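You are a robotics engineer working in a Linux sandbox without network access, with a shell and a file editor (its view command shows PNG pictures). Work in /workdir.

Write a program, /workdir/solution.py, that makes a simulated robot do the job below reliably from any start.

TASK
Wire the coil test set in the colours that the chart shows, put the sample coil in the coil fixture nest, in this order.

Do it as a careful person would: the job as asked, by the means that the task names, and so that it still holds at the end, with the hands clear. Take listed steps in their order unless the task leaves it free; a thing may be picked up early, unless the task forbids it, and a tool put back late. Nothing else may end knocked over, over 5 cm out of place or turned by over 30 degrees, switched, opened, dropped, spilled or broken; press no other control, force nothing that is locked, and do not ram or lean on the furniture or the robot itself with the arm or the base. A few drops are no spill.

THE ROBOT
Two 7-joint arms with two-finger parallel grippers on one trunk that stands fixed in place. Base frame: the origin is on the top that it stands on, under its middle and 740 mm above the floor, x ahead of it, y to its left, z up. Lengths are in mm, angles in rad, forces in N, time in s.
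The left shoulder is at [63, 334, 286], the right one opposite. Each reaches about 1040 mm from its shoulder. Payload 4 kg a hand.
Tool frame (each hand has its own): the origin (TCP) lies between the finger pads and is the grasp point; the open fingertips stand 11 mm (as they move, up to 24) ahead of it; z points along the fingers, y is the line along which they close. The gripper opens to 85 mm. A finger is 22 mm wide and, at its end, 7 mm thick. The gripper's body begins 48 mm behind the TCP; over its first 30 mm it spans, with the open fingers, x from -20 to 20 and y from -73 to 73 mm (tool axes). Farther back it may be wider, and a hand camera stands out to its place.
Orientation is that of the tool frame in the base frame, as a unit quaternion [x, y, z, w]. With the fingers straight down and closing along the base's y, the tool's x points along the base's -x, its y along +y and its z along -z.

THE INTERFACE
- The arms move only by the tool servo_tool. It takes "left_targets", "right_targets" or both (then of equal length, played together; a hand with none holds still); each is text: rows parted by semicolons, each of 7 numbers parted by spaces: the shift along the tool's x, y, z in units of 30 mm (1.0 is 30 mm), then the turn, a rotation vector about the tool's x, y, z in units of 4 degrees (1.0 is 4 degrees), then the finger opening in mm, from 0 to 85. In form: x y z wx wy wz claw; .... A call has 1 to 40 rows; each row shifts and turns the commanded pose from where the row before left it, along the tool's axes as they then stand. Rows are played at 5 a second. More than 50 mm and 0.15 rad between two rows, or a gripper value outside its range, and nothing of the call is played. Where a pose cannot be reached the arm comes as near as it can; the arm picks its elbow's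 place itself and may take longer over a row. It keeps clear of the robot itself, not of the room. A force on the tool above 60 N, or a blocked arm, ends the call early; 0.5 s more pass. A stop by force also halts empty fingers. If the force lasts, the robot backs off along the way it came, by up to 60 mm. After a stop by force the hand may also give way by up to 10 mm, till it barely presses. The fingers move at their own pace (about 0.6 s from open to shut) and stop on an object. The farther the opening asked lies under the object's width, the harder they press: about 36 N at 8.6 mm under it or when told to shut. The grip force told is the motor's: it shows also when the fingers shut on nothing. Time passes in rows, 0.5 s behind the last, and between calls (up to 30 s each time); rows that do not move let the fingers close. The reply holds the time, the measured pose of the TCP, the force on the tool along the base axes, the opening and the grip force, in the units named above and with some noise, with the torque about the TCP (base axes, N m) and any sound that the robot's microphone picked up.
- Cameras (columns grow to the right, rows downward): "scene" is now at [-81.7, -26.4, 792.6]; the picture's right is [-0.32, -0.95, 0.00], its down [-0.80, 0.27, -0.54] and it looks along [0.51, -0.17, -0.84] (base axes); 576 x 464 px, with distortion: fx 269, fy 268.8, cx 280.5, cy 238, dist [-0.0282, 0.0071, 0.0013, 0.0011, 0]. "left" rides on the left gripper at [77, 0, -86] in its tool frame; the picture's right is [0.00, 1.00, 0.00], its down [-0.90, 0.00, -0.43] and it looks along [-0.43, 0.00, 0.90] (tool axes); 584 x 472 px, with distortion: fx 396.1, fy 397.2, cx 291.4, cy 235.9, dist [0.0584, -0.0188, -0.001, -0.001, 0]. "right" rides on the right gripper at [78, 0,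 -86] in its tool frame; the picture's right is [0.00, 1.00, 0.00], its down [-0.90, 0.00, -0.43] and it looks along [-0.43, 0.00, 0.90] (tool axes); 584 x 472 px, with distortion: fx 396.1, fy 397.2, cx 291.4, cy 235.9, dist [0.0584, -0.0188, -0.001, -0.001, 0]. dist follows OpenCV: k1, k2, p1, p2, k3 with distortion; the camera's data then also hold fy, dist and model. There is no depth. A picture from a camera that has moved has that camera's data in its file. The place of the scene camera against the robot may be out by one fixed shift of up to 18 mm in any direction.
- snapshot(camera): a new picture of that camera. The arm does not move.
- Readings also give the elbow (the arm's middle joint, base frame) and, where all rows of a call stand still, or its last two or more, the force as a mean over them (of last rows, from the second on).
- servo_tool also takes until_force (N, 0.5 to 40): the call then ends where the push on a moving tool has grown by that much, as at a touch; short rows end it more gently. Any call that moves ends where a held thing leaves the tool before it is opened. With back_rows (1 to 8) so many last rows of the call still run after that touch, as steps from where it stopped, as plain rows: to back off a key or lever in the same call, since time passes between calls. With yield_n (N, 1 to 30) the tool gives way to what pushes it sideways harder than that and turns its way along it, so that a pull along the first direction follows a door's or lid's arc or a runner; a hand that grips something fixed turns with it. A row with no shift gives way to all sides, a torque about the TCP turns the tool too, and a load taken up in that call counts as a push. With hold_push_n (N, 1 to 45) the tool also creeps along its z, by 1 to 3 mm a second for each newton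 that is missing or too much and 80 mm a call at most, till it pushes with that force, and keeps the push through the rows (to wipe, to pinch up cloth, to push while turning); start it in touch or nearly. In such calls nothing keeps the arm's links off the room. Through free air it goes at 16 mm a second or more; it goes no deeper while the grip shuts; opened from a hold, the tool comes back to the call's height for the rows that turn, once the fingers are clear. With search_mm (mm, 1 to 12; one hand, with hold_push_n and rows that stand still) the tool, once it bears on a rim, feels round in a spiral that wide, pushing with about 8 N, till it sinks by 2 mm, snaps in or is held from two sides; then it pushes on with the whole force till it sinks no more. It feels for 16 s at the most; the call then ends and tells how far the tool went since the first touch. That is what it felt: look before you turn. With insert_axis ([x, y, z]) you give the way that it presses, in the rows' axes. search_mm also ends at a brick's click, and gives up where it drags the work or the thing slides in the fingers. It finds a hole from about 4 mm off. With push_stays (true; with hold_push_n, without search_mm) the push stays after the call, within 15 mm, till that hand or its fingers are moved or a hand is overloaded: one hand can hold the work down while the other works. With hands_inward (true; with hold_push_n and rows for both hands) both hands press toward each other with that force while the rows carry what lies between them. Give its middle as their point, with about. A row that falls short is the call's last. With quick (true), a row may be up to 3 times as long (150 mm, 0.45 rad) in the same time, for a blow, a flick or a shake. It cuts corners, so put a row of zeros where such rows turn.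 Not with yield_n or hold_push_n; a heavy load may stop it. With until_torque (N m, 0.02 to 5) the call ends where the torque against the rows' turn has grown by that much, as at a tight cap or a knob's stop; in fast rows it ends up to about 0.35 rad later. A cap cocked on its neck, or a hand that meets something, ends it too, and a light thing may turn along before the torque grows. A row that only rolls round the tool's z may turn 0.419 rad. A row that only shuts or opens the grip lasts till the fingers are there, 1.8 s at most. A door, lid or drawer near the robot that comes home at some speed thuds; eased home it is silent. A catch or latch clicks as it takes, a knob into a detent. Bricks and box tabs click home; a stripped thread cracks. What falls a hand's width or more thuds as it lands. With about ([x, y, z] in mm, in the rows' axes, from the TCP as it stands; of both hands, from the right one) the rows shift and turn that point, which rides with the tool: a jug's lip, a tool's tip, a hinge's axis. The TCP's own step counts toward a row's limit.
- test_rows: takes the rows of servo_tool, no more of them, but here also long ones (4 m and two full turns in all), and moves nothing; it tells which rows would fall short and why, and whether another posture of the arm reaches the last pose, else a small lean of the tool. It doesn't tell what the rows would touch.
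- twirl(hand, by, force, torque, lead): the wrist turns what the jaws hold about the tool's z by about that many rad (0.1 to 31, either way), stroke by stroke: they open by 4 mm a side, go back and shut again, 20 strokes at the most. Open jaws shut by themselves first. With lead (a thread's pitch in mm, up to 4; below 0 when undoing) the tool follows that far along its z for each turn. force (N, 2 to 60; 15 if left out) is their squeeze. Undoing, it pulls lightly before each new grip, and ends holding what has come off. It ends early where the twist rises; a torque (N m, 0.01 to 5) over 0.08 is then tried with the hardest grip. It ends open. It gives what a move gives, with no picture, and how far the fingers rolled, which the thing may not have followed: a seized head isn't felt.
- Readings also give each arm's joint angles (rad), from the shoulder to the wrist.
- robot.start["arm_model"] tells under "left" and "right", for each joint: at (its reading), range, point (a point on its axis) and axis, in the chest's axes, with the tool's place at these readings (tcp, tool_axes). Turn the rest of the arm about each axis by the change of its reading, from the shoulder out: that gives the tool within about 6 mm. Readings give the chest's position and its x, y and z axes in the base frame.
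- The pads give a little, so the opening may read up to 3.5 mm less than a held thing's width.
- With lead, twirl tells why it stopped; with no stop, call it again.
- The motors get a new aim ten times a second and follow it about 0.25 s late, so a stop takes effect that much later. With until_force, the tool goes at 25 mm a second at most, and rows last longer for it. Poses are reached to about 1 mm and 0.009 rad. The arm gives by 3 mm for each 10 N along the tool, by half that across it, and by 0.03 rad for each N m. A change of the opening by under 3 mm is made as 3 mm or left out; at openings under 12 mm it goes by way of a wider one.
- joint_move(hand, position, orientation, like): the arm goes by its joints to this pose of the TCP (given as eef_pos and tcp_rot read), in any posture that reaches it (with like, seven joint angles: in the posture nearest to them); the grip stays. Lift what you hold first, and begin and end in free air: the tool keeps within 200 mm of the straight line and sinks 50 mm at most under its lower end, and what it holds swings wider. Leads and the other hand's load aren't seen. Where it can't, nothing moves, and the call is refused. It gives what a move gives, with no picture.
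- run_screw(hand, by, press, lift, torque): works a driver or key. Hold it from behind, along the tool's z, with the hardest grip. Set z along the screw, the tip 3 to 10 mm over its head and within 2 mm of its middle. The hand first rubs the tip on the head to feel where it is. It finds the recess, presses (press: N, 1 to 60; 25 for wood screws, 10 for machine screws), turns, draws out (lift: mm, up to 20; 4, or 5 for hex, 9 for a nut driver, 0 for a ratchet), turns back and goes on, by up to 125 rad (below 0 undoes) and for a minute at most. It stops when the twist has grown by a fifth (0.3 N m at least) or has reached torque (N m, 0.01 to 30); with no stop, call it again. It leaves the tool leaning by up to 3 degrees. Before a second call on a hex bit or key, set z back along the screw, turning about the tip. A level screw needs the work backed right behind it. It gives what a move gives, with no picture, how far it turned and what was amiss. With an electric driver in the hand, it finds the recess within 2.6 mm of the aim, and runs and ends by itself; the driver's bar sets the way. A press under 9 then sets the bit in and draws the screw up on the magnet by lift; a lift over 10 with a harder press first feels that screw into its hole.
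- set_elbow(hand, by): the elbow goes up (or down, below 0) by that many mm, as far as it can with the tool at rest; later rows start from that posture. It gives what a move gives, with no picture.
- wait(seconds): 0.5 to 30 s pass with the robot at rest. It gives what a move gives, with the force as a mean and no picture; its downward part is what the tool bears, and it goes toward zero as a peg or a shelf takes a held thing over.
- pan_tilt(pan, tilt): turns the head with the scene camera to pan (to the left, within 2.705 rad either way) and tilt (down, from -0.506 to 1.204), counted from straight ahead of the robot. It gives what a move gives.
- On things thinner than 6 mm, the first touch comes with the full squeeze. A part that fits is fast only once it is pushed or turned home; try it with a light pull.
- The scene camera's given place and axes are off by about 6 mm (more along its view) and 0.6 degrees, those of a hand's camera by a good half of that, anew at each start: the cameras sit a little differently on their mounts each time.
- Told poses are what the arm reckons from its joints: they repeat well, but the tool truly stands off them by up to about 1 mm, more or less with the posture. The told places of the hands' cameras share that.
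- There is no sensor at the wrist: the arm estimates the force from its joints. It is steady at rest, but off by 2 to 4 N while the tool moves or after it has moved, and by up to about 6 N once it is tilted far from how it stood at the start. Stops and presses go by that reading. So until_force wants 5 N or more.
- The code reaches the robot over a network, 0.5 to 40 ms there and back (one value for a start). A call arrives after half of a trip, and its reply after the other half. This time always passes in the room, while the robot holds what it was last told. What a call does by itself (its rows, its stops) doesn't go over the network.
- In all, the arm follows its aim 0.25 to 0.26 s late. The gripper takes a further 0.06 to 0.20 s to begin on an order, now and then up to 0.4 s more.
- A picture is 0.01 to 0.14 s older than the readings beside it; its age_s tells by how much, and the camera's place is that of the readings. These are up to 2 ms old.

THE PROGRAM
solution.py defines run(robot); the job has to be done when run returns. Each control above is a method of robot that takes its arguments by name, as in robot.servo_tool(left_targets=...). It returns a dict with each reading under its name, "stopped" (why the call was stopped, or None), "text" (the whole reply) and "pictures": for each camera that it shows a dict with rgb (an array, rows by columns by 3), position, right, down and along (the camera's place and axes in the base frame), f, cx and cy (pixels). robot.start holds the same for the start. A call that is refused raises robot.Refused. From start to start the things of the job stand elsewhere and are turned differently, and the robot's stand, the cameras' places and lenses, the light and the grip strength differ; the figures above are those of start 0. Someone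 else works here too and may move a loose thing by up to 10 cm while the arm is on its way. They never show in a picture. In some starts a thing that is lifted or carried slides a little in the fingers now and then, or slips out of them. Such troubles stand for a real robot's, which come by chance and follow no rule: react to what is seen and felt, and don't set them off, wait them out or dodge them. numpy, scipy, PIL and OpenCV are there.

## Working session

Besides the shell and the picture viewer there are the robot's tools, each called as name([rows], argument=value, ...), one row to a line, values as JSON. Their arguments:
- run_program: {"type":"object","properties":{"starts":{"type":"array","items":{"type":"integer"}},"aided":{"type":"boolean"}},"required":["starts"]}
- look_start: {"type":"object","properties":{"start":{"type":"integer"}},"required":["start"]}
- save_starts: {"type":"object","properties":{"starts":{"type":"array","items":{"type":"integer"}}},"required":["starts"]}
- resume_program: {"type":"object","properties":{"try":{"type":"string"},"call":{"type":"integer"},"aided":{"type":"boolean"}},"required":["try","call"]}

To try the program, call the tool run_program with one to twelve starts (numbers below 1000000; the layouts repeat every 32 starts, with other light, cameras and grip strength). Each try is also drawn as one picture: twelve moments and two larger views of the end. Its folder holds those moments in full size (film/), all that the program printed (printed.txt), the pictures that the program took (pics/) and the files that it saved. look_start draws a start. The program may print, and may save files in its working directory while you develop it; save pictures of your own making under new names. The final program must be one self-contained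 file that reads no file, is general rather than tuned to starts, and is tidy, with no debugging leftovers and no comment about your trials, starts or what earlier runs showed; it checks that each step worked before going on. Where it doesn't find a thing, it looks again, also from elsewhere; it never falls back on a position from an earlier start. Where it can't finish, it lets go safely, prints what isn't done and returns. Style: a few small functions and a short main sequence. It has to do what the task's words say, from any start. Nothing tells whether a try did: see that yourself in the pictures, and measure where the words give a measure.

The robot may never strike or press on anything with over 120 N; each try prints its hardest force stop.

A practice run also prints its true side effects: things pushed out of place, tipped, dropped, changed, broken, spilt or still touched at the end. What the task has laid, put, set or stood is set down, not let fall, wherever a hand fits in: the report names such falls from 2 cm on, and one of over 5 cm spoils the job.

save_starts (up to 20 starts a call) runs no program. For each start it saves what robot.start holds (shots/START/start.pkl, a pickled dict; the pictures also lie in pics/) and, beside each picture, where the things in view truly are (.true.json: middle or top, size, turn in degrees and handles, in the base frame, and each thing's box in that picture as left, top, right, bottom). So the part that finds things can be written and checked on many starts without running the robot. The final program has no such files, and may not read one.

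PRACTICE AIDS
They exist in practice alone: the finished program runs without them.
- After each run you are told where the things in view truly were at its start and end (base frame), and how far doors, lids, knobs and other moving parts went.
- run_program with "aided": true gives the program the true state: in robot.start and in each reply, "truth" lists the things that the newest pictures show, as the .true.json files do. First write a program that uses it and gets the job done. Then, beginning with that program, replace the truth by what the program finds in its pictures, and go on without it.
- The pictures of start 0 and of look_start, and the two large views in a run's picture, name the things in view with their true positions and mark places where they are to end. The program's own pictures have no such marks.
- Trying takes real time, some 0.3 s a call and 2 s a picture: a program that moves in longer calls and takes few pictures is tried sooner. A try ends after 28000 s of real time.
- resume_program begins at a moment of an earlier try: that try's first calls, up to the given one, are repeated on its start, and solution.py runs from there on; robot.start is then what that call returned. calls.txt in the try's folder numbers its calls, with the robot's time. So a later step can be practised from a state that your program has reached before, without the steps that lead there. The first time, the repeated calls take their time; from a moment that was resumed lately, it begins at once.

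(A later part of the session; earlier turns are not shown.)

View /workdir/v/a.png

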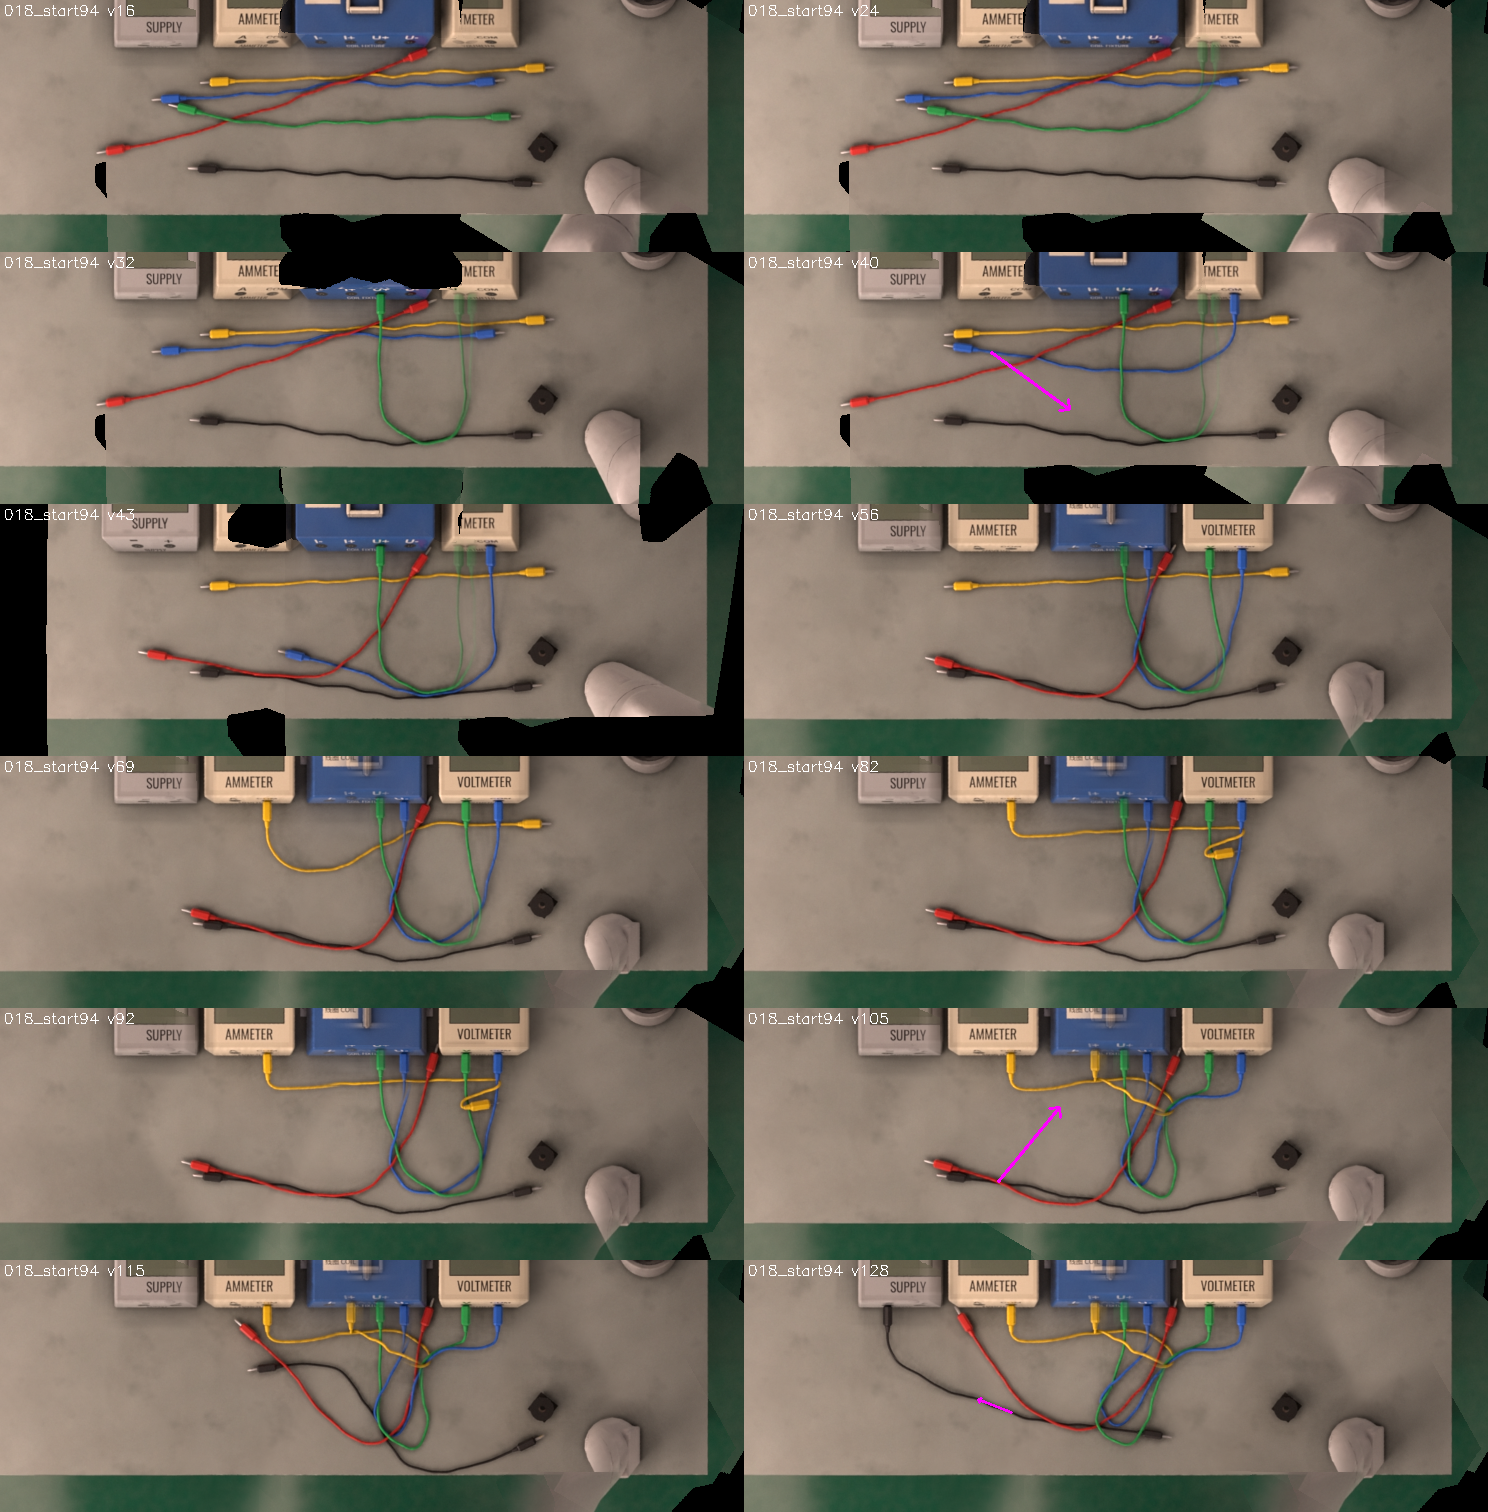

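```bash
cd /workdir && ls && wc -l src/*.py dev/*.py && cat src/a_base.py src/b_hand.py src/c_setup.py
```

```text
__pycache__
build.sh
cal0.pkl
cal0.py
cam0.py
dev
dv.py
e1.py
e2.py
e3.py
e4.py
e5.py
e6.py
e7.py
e8.py
e9.py
ed.py
ev.py
feat.py
kin0.py
lib0.py
mkresume.py
mont.py
pics
runs
said.py
sd.sh
shots
solution.py
src
sstat.py
start0
t.py
t2.py
t3.py
t4.py
t5.py
t6.py
top.py
tugs.py
undef.py
v
  255 src/a_base.py
  238 src/b_hand.py
  120 src/c_setup.py
  204 src/d_sight.py
  213 src/e_survey.py
  190 src/f_plan.py
  306 src/g_wire.py
   92 src/h_coil.py
   14 src/z_main.py
   37 dev/collect.py
   38 dev/log.py
   18 dev/pull.py
   20 dev/run.py
   17 dev/state.py
 1762 total
"""Wires the coil test set as its chart shows, then puts the sample coil in the fixture's nest.

The arm on the side of the leads does the work. Places are given in the bench frame: x runs along
the row of sockets from left to right, y points into the sockets, z is the height over the bench.
"""
from dataclasses import dataclass, replace
from functools import cache, cached_property
from itertools import combinations, product, takewhile

import cv2
import numpy as np
from scipy import ndimage
from scipy.optimize import least_squares, minimize
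from scipy.spatial.transform import Rotation

UP = np.array([0.0, 0.0, 1.0])
INWARD = np.array([0.0, 1.0, 0.0])
COLOURS = ("red", "yellow", "green", "blue", "black")
HUES = {"red": 0.0, "yellow": 48.0, "green": 133.0, "blue": 220.0}
CASE_TOP = 64.0  # height of the instruments
OPEN = 85.0
SHUT = 0.0
TRAVEL_Z = 170.0  # the empty hand changes its posture at this height or above


class Unfinished(Exception):
    """The job can't be taken any further."""


# ---------------------------------------------------------------- geometry

def vec(*values):
    return np.array(values, float)


def norm(vector):
    return np.linalg.norm(vector, axis=-1)


def turn(vector):
    """Rotation matrix of a rotation vector."""
    return cv2.Rodrigues(np.asarray(vector, float))[0]


def turn_between(first, second):
    """Rotation vector, in the first frame's axes, that leads to the second frame."""
    return Rotation.from_matrix(first.T @ second).as_rotvec()


def level(heading):
    return vec(np.cos(heading), np.sin(heading), 0.0)


def heading_of(vector):
    return np.arctan2(vector[1], vector[0])


def wrap(angle, period=2 * np.pi):
    return (angle + period / 2) % period - period / 2


def disc(diameter):
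    return cv2.getStructuringElement(cv2.MORPH_ELLIPSE, (diameter, diameter))


def opened(mask, diameter):
    return cv2.morphologyEx(mask.astype(np.uint8), cv2.MORPH_OPEN, disc(diameter)) > 0


def grown(mask, diameter):
    return cv2.dilate(mask.astype(np.uint8), disc(diameter)) > 0


def largest_blob(mask):
    labels, count = ndimage.label(mask)
    return labels == 1 + np.argmax(np.bincount(labels.ravel())[1:]) if count else mask


def attitude(heading, lean=0.0, roll=0.0, flipped=False):
    """Tool axes with the fingers down, leaning forward along a heading and rolled about it (rad).

    The camera is behind the fingers and looks ahead; flipped, it is ahead and looks back.
    """
    ahead = level(heading)
    z = np.sin(lean) * ahead - np.cos(lean) * UP
    x = (np.cos(lean) * ahead + np.sin(lean) * UP) * (1 if flipped else -1)
    return turn(roll * ahead) @ np.column_stack([x, np.cross(z, x), z])


@dataclass
class Pose:
    at: np.ndarray
    axes: np.ndarray

    def __call__(self, points):
        """Points of this frame, in the outer frame."""
        return self.at + np.asarray(points, float) @ self.axes.T

    def __matmul__(self, other):
        return Pose(self(other.at), self.axes @ other.axes)

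    def __add__(self, shift):
        return Pose(self.at + shift, self.axes)

    def __sub__(self, shift):
        return self + -shift

    def inverse(self):
        return Pose(-self.at @ self.axes, self.axes.T)

    def toward(self, other, share):
        return Pose(self.at + share * (other.at - self.at),
                    self.axes @ turn(share * turn_between(self.axes, other.axes)))

    def at_height(self, z):
        return self + (z - self.at[2]) * UP


def small_move(values):
    """Pose of a shift (mm) followed by a rotation vector."""
    return Pose(np.asarray(values[:3], float), turn(values[3:6]))


def lattice(*values):
    """All points whose coordinates are taken from the given lists."""
    return np.array(list(product(*values)), float)


def circle(radius, z, count=36):
    return np.array([radius * level(2 * np.pi * k / count) + z * UP for k in range(count)])


def climb(score, start, steps):
    """The values near `start` with the highest score."""
    best = vec(*start)
    for scale in (1.0, 0.5):
        simplex = np.vstack([best, best + scale * np.diag(steps)])
        best = minimize(lambda values: -score(values), best, method="Nelder-Mead",
                        options=dict(initial_simplex=simplex, xatol=0.02, fatol=1e-4, maxfev=250)).x
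    return best


class Grid:
    """A raster on a plane: a corner, and the steps from column to column and from row to row."""

    def __init__(self, corner, across, down, columns, rows):
        self.corner, self.across, self.down = vec(*corner), vec(*across), vec(*down)
        self.shape, self.step = (int(rows), int(columns)), norm(self.across)

    @classmethod
    def flat(cls, low, high, z, step):
        return cls((low[0], low[1], z), (step, 0, 0), (0, step, 0),
                   (high[0] - low[0]) / step, (high[1] - low[1]) / step)

    def point(self, row, column):
        return self.corner + np.multiply.outer(row, self.down) + np.multiply.outer(column, self.across)

    def points(self):
        return self.point(*np.indices(self.shape))

    def cells(self, points):
        """Row and column indices of the cells nearest to the points."""
        offset = (np.asarray(points) - self.corner) / self.step ** 2
        return tuple(np.clip(np.rint(offset @ axis).astype(int), 0, size - 1)
                     for axis, size in zip((self.down, self.across), self.shape))


class View:
    """A picture with the pose of its camera, and the pixels that are left out of account."""

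    def __init__(self, picture, camera, hidden=None):
        self.picture, self.camera, self.rgb = picture, camera, picture["rgb"]
        self.hidden = np.zeros(self.rgb.shape[:2], bool) if hidden is None else hidden

    def without(self, mask):
        return View(self.picture, self.camera, self.hidden | mask)

    def project(self, points):
        local = self.camera.inverse()(points)
        flat = np.clip(local[..., :2] / np.maximum(local[..., 2:], 1.0), -1.5, 1.5)
        x, y, pic = flat[..., 0], flat[..., 1], self.picture
        k1, k2, p1, p2, k3 = pic.get("dist", np.zeros(5))
        r2 = x * x + y * y
        gain = 1 + r2 * (k1 + r2 * (k2 + r2 * k3))
        column = x * gain + 2 * p1 * x * y + p2 * (r2 + 2 * x * x)
        row = y * gain + 2 * p2 * x * y + p1 * (r2 + 2 * y * y)
        return np.stack([pic["cx"] + pic["f"] * column, pic["cy"] + pic.get("fy", pic["f"]) * row], -1)

    def sample(self, image, points):
        """Values of a picture-sized image at a list or raster of points in space; 0 outside the picture."""
        pixels = np.float32(self.project(points))
        values = cv2.remap(np.asarray(image, np.float32), pixels.reshape(-1, *pixels.shape[-2:]), None,
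                           cv2.INTER_LINEAR)
        return values.reshape(pixels.shape[:-1] + image.shape[2:])

    def sees(self, points):
        return self.sample(self.free, points) > 0.99

    def rays(self):
        """The direction in which each pixel looks."""
        pic = self.picture
        lens = np.array([[pic["f"], 0, pic["cx"]], [0, pic.get("fy", pic["f"]), pic["cy"]], [0, 0, 1]])
        pixels = np.float32(np.indices(self.hidden.shape)[::-1].reshape(2, -1).T)
        flat = cv2.undistortPoints(pixels[:, None], lens, vec(*pic.get("dist", np.zeros(5))))
        return np.insert(flat.reshape(*self.hidden.shape, 2), 2, 1.0, axis=-1) @ self.camera.axes.T

    def box(self, low, high):
        """Mask of the pixels that show an upright box."""
        spans = (np.array([low, high]) - self.camera.at)[:, None, None] / (self.rays() + 1e-9)
        return np.maximum(spans.min(0).max(-1), 0) < spans.max(0).min(-1)

    def outline(self, points):
        """Mask of the pixels covered by the convex hull of some points in space."""
        mask = np.zeros(self.rgb.shape[:2], np.uint8)
        cv2.fillConvexPoly(mask, cv2.convexHull(np.rint(self.project(points)).astype(np.int32)), 1)
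        return mask > 0

    @cached_property
    def free(self):
        return np.float32(~self.hidden)

    @cached_property
    def hsv(self):
        """Hue, saturation and value, with the grey parts made neutral and of value 1."""
        rgb = cv2.GaussianBlur(np.float32(self.rgb), (0, 0), 0.7)
        grey = (np.ptp(rgb, axis=-1) < 0.27 * rgb.max(-1)) & (rgb.max(-1) > 45) & ~self.hidden
        rgb /= np.median(rgb[grey], axis=0) if grey.any() else 100.0
        return cv2.split(cv2.cvtColor(rgb, cv2.COLOR_RGB2HSV))

    @cached_property
    def shade(self):
        """The brightness against that of the surroundings."""
        levels = np.uint8(np.clip(100 * np.where(self.hidden, 1.0, self.hsv[2]), 5, 255))
        window = int(24 * self.picture["f"] / max(self.camera.at[2], 100)) | 1  # 96 mm of the bench
        around = cv2.blur(np.float32(cv2.medianBlur(levels[::4, ::4].copy(), window)), (3, 3))
        return 100 * self.hsv[2] / cv2.resize(around, levels.shape[::-1])

    @cached_property
    def inks(self):
        """For each colour, how strongly each pixel shows it, from 0 to 1."""
        hue, saturation, value = self.hsv
        vivid = np.clip(np.minimum(saturation / 0.5 - 0.35, saturation * value / 0.35), 0, 1)
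        inks = {colour: vivid * np.clip(3.5 - np.abs(wrap(hue - own, 360)) / 7, 0, 1) for colour, own in HUES.items()}
        inks["black"] = np.clip((0.85 - self.shade) / 0.5, 0, 1) * np.clip(1 - 2 * cv2.dilate(vivid, disc(3)), 0, 1)
        return {colour: ink * self.free for colour, ink in inks.items()}

    @cached_property
    def uncovered(self):
        """For each colour, how far each pixel is neither hidden nor taken by a thing of another colour."""
        others = {colour: sum(self.inks[other] for other in HUES if other != colour) for colour in COLOURS}
        return {colour: self.free * np.clip(1 - 2 * cv2.dilate(ink, disc(3)), 0, 1) for colour, ink in others.items()}


def camera_of(picture):
    return Pose(vec(*picture["position"]), np.column_stack([picture[k] for k in ("right", "down", "along")]))


# ---------------------------------------------------------------- the arm

UPPER_ARM, FOREARM, WRIST_TO_TCP = 421.0, 314.5, 309.5
JOINT_LIMITS = vec(2.9, 2.1, 2.6, 2.47, 2.5, 1.95, 2.9)  # a little inside the true ones
SWIVELS = np.radians(np.arange(-60, 61, 10))
HAND_CORNERS = np.vstack([lattice((0,), (-25, 25), (20,)), lattice((0,), (-65, 0, 65), (-60,)), (95, 0, -90)])
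FINGER_HALF_WIDTH = 11.0
FINGER_THICKNESS = 7.5
# Sections through a finger and its links: distance from the tip, half width, thickness.
FINGER_SECTIONS = ((0, 11, 7.5), (18, 11, 8.5), (30, 12, 17), (42, 14, 28), (52, 19, 33))


def tip_reach(opening):
    """How far the fingertips stand ahead of the TCP at an opening."""
    return np.sqrt(57.5 ** 2 - (opening / 2 - 5.7) ** 2) - 33.2


def finger_sections(opening, side):
    """Corners of each section through one finger, in tool axes."""
    return [lattice((-half, half), (side * opening / 2, side * (opening / 2 + thick)),
                        (tip_reach(opening) - back,)) for back, half, thick in FINGER_SECTIONS]


@cache
def hand_points(opening):
    """Points on the outside of the fingers, the gripper's body and the camera, in tool axes."""
    parts = []
    for side in (-1, 1):
        sections = finger_sections(opening, side) + [lattice((-19, 19), (side * 20, side * 67), (-66,))]
        parts += [a + share * (b - a) for a, b in zip(sections, sections[1:]) for share in (0, 0.33, 0.67)]
    parts.append(lattice((-20, 0, 20), (-67, -33, 0, 33, 67), (-66, -85)))
    parts.append(lattice((-40, 0, 40), (-44, 0, 44), (-85, -140)))
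    parts.append(lattice((60, 96), (-22, 0, 22), (-78, -115)))
    return np.vstack(parts)


def wrist_in_front(tool):
    """Whether the wrist keeps clear of the chart behind the instruments."""
    return tool((0, 0, -WRIST_TO_TCP))[1] < 130


def euler_zyz(matrices):
    """Angles of z-y-z turns, the middle one positive, for a stack of rotation matrices."""
    return (np.arctan2(matrices[:, 1, 2], matrices[:, 0, 2]), np.arccos(np.clip(matrices[:, 2, 2], -1, 1)),
            np.arctan2(matrices[:, 2, 1], -matrices[:, 2, 0]))


def postures(shoulder, mirror, pose):
    """Joint angles that reach a pose (base frame) for each swivel of the elbow, and the strain of each."""
    line = pose((0, 0, -WRIST_TO_TCP)) - shoulder
    span = norm(line)
    if not 230 < span < UPPER_ARM + FOREARM - 5:
        return np.zeros((len(SWIVELS), 7)), np.full(len(SWIVELS), np.inf)
    line = line / span
    side = np.cross(UP, line) / norm(np.cross(UP, line))
    hinge = np.outer(np.cos(SWIVELS), side) + np.outer(np.sin(SWIVELS), np.cross(line, side))
    rise = np.arccos((UPPER_ARM ** 2 + span ** 2 - FOREARM ** 2) / (2 * UPPER_ARM * span))
    upper = np.cos(rise) * line + np.sin(rise) * np.cross(line, hinge)
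    fore = (span * line - UPPER_ARM * upper) / FOREARM
    q1, q2, q3 = euler_zyz(np.stack([np.cross(hinge, upper), hinge, upper], -1))
    back = np.abs(q3) > 2.0
    q1, q2, q3 = wrap(q1 + np.pi * back), np.where(back, -q2, q2), wrap(q3 + np.pi * back)
    q4 = np.arccos(np.sum(upper * fore, -1))
    q5, q6, q7 = euler_zyz(np.stack([np.cross(hinge, fore), hinge, fore], 1) @ (pose.axes * (-1, -1, 1)))
    joints = np.column_stack([mirror * q1, q2, -mirror * q3, q4, -mirror * q5, q6, -mirror * q7])
    margins = np.column_stack([JOINT_LIMITS - np.abs(joints), q6 - 0.25, upper[:, 2] + 0.15])
    sag = np.clip((0.35 - upper[:, 2]) / 0.3, 0, None)  # the elbow should stay high over the bench
    strain = SWIVELS ** 2 + sag ** 2 + np.sum(np.clip(1 - margins / 0.3, 0, None) ** 2, -1)
    return joints, np.where(margins.min(-1) < 0, np.inf, strain)


class Hand:
    """One arm with its gripper and camera. Poses are given in `frame`."""

    def __init__(self, robot, side, frame):
        self.robot, self.side, self.frame = robot, side, frame
        self.mount = small_move(np.zeros(6))  # the camera's true seat against the told one
        self.reading, self.claw = robot.start, OPEN
        self.aim = self.pose
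        self.told_seat = (frame @ self.pose).inverse() @ camera_of(robot.start["pictures"][side])
        joint = vec(*robot.start["arm_model"][side]["point"][0]) + robot.start["chest position"]
        self.foot, self.shoulder = joint * (1, 1, 0), vec(joint[0], joint[1], robot.start["chest position"][2])

    def read(self, name):
        return self.reading[f"{self.side}_{name}"]

    @property
    def pose(self):
        told = Pose(vec(*self.read("eef_pos")), Rotation.from_quat(self.read("tcp_rot")).as_matrix())
        return self.frame.inverse() @ told

    @property
    def width(self):
        return self.read("gripper_width")

    @property
    def force(self):
        return vec(*self.reading.get(f"{self.side}_mean force", self.read("force"))) @ self.frame.axes

    def heard(self, sound):
        return sound in self.reading.get("heard", "")

    def shift_frame(self, change):
        self.frame, self.aim = self.frame @ change, change.inverse() @ self.aim

    def plan(self, *poses):
        """The strain of passing through some poses, and the best joint angles for the first."""
        total, first, last = 0.0, None, None
        for pose in poses:
            joints, strain = postures(self.shoulder, 1 if self.side == "right" else -1, self.frame @ pose)
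            corners = (self.frame @ pose)(HAND_CORNERS) - self.foot
            if np.any(norm(corners[:, :2]) < np.where(corners[:, 2] > 180, 90, 60)):  # the arm's own column
                strain += np.inf
            if last is not None:
                strain = np.where(np.abs(joints - last)[:, [0, 4, 6]].max(-1) < 2.2, strain, np.inf)
            last = joints[np.argmin(strain)]
            total, first = max(total, strain.min()), last if first is None else first
            if total == np.inf:
                break
        return total, first

    def rows(self, poses, step):
        """Rows that lead from the present aim through the poses, `step` mm at a time at most."""
        rows, last = [], self.aim
        for pose in poses:
            spin = turn_between(last.axes, pose.axes)
            count = int(np.ceil(max(norm(pose.at - last.at) / step, norm(spin) / min(0.14, step / 200), 0.5)))
            for k in range(count):
                shift = (pose.at - last.at) @ last.toward(pose, k / count).axes
                rows.append([*shift / count / 30, *spin / count / np.radians(4), self.claw])
            last = pose
        return rows

    def targets(self, rows):
        return {f"{self.side}_targets": "; ".join(" ".join(f"{v:.4f}" for v in row) for row in rows)}

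    def play(self, rows, **options):
        """Play rows; False if the call was stopped or fell short."""
        for first in range(0, len(rows), 40):
            self.reading = self.robot.servo_tool(**self.targets(rows[first:first + 40]), **options)
            if self.reading["stopped"] or "out of reach" in self.reading["text"]:
                self.aim = self.pose
                return False
        return True

    def arrived(self, pose):
        return norm(self.pose.at - pose.at) < 4 and norm(turn_between(self.pose.axes, pose.axes)) < 0.04

    def move(self, *poses, step=40.0, **options):
        """Go through the poses on straight lines; True if nothing cut the move short."""
        if not self.play(self.rows(poses, step) + [[0] * 6 + [self.claw]] * 2, **options):
            return self.arrived(poses[-1]) and not options
        self.aim = poses[-1]
        return True

    def grip(self, opening):
        self.claw = opening
        self.play([[0] * 6 + [opening]])
        return self.width

    def swing(self, pose, joints):
        """Go to a pose in free air by the joints, into the posture nearest to the given one."""
        goal = self.frame @ pose
        try:
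            self.reading = self.robot.joint_move(
                hand=self.side, position=goal.at.tolist(), like=joints.tolist(),
                orientation=Rotation.from_matrix(goal.axes).as_quat().tolist())
        except self.robot.Refused:
            return False
        self.aim = pose if self.arrived(pose) else self.pose
        return self.arrived(pose)

    def travel(self, pose, joints=None):
        """Take the empty hand over everything on the bench to a pose, in a good posture."""
        joints = self.plan(pose)[1] if joints is None else joints
        if np.abs(joints - self.read("joint angles")).max() < 0.9 and min(self.aim.at[2], pose.at[2]) > 80:
            if self.move(pose):
                return True
        if self.aim.at[2] < TRAVEL_Z - 5:
            self.move(self.aim.at_height(TRAVEL_Z))
        inward = (self.frame.inverse()(self.foot) - pose.at) * (1, 1, 0)
        high = min((pose.at_height(max(pose.at[2], TRAVEL_Z)) + share * inward for share in (0, 0.04, 0.08)),
                   key=lambda place: self.plan(place)[0] == np.inf)
        if self.swing(high, joints) or self.rest() and (self.swing(high, joints) or self.move(high)):
            return self.arrived(pose) or self.move(pose)
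        return False

    def rest(self):
        """Go to a place in free air from which the arm can set out in any direction."""
        pose = self.frame.inverse() @ Pose(self.foot * (1, 0.85, 0) + (350, 0, 300),
                                           attitude(-np.sign(self.foot[1]) * np.pi / 2))
        return self.swing(pose, self.plan(pose)[1]) or self.move(pose)

    def look(self):
        picture = self.robot.snapshot(camera=self.side)["pictures"][self.side]
        view = View(picture, self.frame.inverse() @ camera_of(picture) @ self.mount)
        return view.without(self.finger_mask(view))

    def finger_mask(self, view):
        hidden = np.zeros(view.rgb.shape[:2], bool)
        for side in (-1, 1):
            sections = finger_sections(self.width, side) + [lattice((-19, 19), (side * 20, side * 75), (-45,))]
            hidden |= view.outline(self.pose(np.vstack(sections[:3])))
            hidden |= view.outline(self.pose(np.vstack(sections[1:])))
        return grown(hidden, 9)

    def camera_seat(self):
        """The camera's pose in tool axes."""
        return self.told_seat @ self.mount

    def facing(self, point, axes, distance, dip=0.0):
        """The tool pose that shows a point at a distance, `dip` rad under the picture's middle."""
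        return Pose(point - axes @ self.camera_seat()(distance * vec(0, np.sin(dip), np.cos(dip))), axes)

    def viewpoints(self, eye, point, headings):
        """Poses that show a point from a place, or from near that place, each with its cost and joint angles."""
        seat, sight = self.camera_seat(), (point - eye) / norm(point - eye)
        for heading, lean in product(np.radians(headings), np.radians(range(-70, 41, 11))):
            axes = attitude(heading, lean)
            ahead = axes @ seat.axes @ vec(0, -0.12, 0.99)
            off = np.arccos(np.clip(ahead @ sight, -1, 1))
            line = sight if off < 0.3 else ahead + 0.3 / off * (sight - ahead)
            pose = Pose(point - norm(point - eye) * line / norm(line) - axes @ seat.at, axes)
            strain, joints = self.plan(pose)
            if strain < np.inf and pose(hand_points(self.claw))[:, 2].min() > 80 and wrist_in_front(pose):
                effort = 0.4 * np.abs(joints - self.read("joint angles")).max()
                yield strain + effort + off + 6 * max(off - 0.3, 0), pose, joints

    def look_from(self, eye, point, headings=range(0, 360, 30)):
        """A picture of a point from a place, or else from farther off; None if the arm gets to neither."""
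        for stretch in (1.0, 1.25, 1.5):
            choices = self.viewpoints(point + stretch * (eye - point), point, headings)
            for _, pose, joints in sorted(choices, key=lambda choice: choice[0])[:3]:
                if self.travel(pose, joints):
                    return self.look()
        return None


# ---------------------------------------------------------------- the test set

FIXTURE_HALF_DEPTH = 55.0
SOCKET_COUNT = 10


def spot_layout(picture):
    """A rough bench frame from a scene picture: at the blue fixture's face, facing the chart."""
    view = View(picture, camera_of(picture))
    points = Grid.flat((0, -640), (1100, 640), CASE_TOP, 4).points()
    flat = view.sample(view.rgb, points)
    red, green, blue = np.moveaxis(flat / np.median(flat[np.abs(points[..., 1]) < 300], axis=0), -1, 0)
    top = largest_blob(opened((blue > 1.5 * red + 0.05) & (blue > 1.15 * green), 3))
    if top.sum() < 450:
        return None
    middle = np.mean(np.percentile(points[top], (3, 97), axis=0), axis=0)
    printed = np.abs(np.gradient(np.log(green + 0.1), axis=1)) > 0.08  # the chart has many edges across the row
    beside = [np.all(np.abs(points - middle - (50, side * 250, 0)) < (220, 130, 1), -1) for side in (1, -1)]
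    left, right = (printed[area].mean() for area in beside)
    if max(left, right) < 1.5 * min(left, right):
        return None
    axes = turn(UP * (0.0 if left > right else np.pi))
    return Pose(middle * (1, 1, 0) - FIXTURE_HALF_DEPTH * axes[:, 1], axes)


def find_layout(robot):
    frame = spot_layout(robot.start["pictures"]["scene"])
    for pan in (0.0, -0.4, 0.4):
        if frame is None:
            robot.pan_tilt(pan=pan, tilt=1.0)
            frame = spot_layout(robot.snapshot(camera="scene")["pictures"]["scene"])
    if frame is None:
        raise Unfinished("the test set wasn't found")
    return frame


def park(hand):
    """Lift the spare hand over the chart to its own side, out of the other's way."""
    hand.move(hand.aim.at_height(440.0))
    place = hand.frame.inverse()(hand.foot + (260, 0, 440))
    if not hand.travel(min((Pose(place, attitude(heading, 0.2)) for heading in np.radians(range(0, 360, 45))),
                           key=lambda pose: hand.plan(pose)[0])):
        raise Unfinished("the spare hand is in the way")


def spot_sockets(view, face):
    """Pixels of the sockets (dark discs round a metal ring) on an upright plane near y = face."""
    grid = Grid((view.camera.at[0] - 320, face, 62), (0.5, 0, 0), (0, 0, -0.5), 1280, 128)
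    radius = np.hypot(*(np.indices((49, 49)) - 24)) / 2
    pattern = np.clip(2 * (radius - 8.75), 0, 1) + 0.8 * np.clip(1.3 - 2 * np.abs(radius - 2.85), 0, 1)
    score = cv2.matchTemplate(view.sample(view.rgb.max(-1), grid.points()),
                              cv2.GaussianBlur(pattern.astype(np.float32), (0, 0), 1), cv2.TM_CCOEFF_NORMED)
    found = []
    for row, column in np.argwhere((score == cv2.dilate(score, disc(31)))[1:-1, 1:-1] & (score[1:-1, 1:-1] > 0.86)) + 1:
        down, across = score[row - 1:row + 2, column], score[row, column - 1:column + 2]
        shift = [0.5 * (a - c) / (a - 2 * b + c - 1e-9) for a, b, c in (down, across)]
        point = grid.point(row + 24 + shift[0], column + 24 + shift[1])
        if view.sees(point + lattice((-9, 9), (0,), (-9, 9))).all():
            found.append(point)
    return found


def fit_sockets(hand, sightings, places):
    """Fit the row of sockets and the camera's seat to the sightings (told camera, picture, socket, pixel).

    Returns the row's frame, the sockets in that frame and the typical miss in pixels.
    """
    def unpack(values):
        row = Pose(vec(0, values[6], 0), turn(UP * values[7]))
        return row, np.column_stack([values[9:], np.zeros(len(places)), np.full(len(places), values[8])])

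    def misses(values):
        row, sockets = unpack(values)
        seen = [View(picture, camera @ small_move(values)).project(row(sockets[index])) - pixel
                for camera, picture, index, pixel in sightings]
        return np.concatenate([*seen, values[:3] / 30, values[3:6] / 0.03, values[6:8] / (100, 0.2)])

    start = np.r_[np.zeros(6), np.mean(places, 0)[1], 0.0, np.mean(places, 0)[2], np.array(places)[:, 0]]
    fit = least_squares(misses, start, loss="soft_l1", f_scale=0.5, x_scale="jac")
    hand.mount = small_move(fit.x)
    return (*unpack(fit.x), np.median(np.abs(fit.fun)))


def socket_viewpoints(hand):
    """Poses that show the instruments' faces: first from the front, then from all angles."""
    shots = [(0, 0, 30, 330), (0, 0, 42, 200), (-260, 0, 30, 330), (240, 0, 30, 330), (0, 0, 0, 190),
             (0, 45, 20, 220), (0, -45, 20, 220), (-330, 0, 20, 240), (200, 0, 20, 220),
             (-180, 0, 35, 380), (150, 0, 35, 380), (-380, 20, 25, 300), (330, -20, 25, 300)]
    for x, yaw, lean, distance in shots:
        poses = [hand.facing(vec(x, 0, 30), attitude(np.radians(90 + yaw), np.radians(lean), np.radians(roll)),
                             distance, dip=-0.05) for roll in (0, 15, -15, 30, -30)]
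        costs = [hand.plan(pose)[0] + 0.3 * k for k, pose in enumerate(poses)]
        if min(costs) < np.inf:
            yield poses[np.argmin(costs)]


def find_sockets(hand):
    """Find all sockets, calibrate the hand's camera on them and set the bench frame by their row."""
    places, sightings = [], []
    for count, pose in enumerate(socket_viewpoints(hand), 1):
        if not hand.travel(pose):
            continue
        view = hand.look()
        for point in spot_sockets(view, np.mean(places, 0)[1] if places else 0.0):
            gaps = [abs(point[0] - place[0]) for place in places]
            if not gaps or min(gaps) > 24:
                places.append(point)
            index = np.argmin([abs(point[0] - place[0]) for place in places])
            sightings.append((view.camera @ hand.mount.inverse(), view.picture, index, view.project(point)))
        if count < 2 or len(places) < 3:
            continue
        row, sockets, miss = fit_sockets(hand, sightings, places)
        places = list(row(sockets))
        sure = sockets[np.bincount([sighting[2] for sighting in sightings]) > (count < 11)]
        if count >= 9 and len(sure) == SOCKET_COUNT and miss < 0.6:
            hand.shift_frame(row)
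            return sure[np.argsort(sure[:, 0])]
    raise Unfinished("the sockets weren't all found")
```

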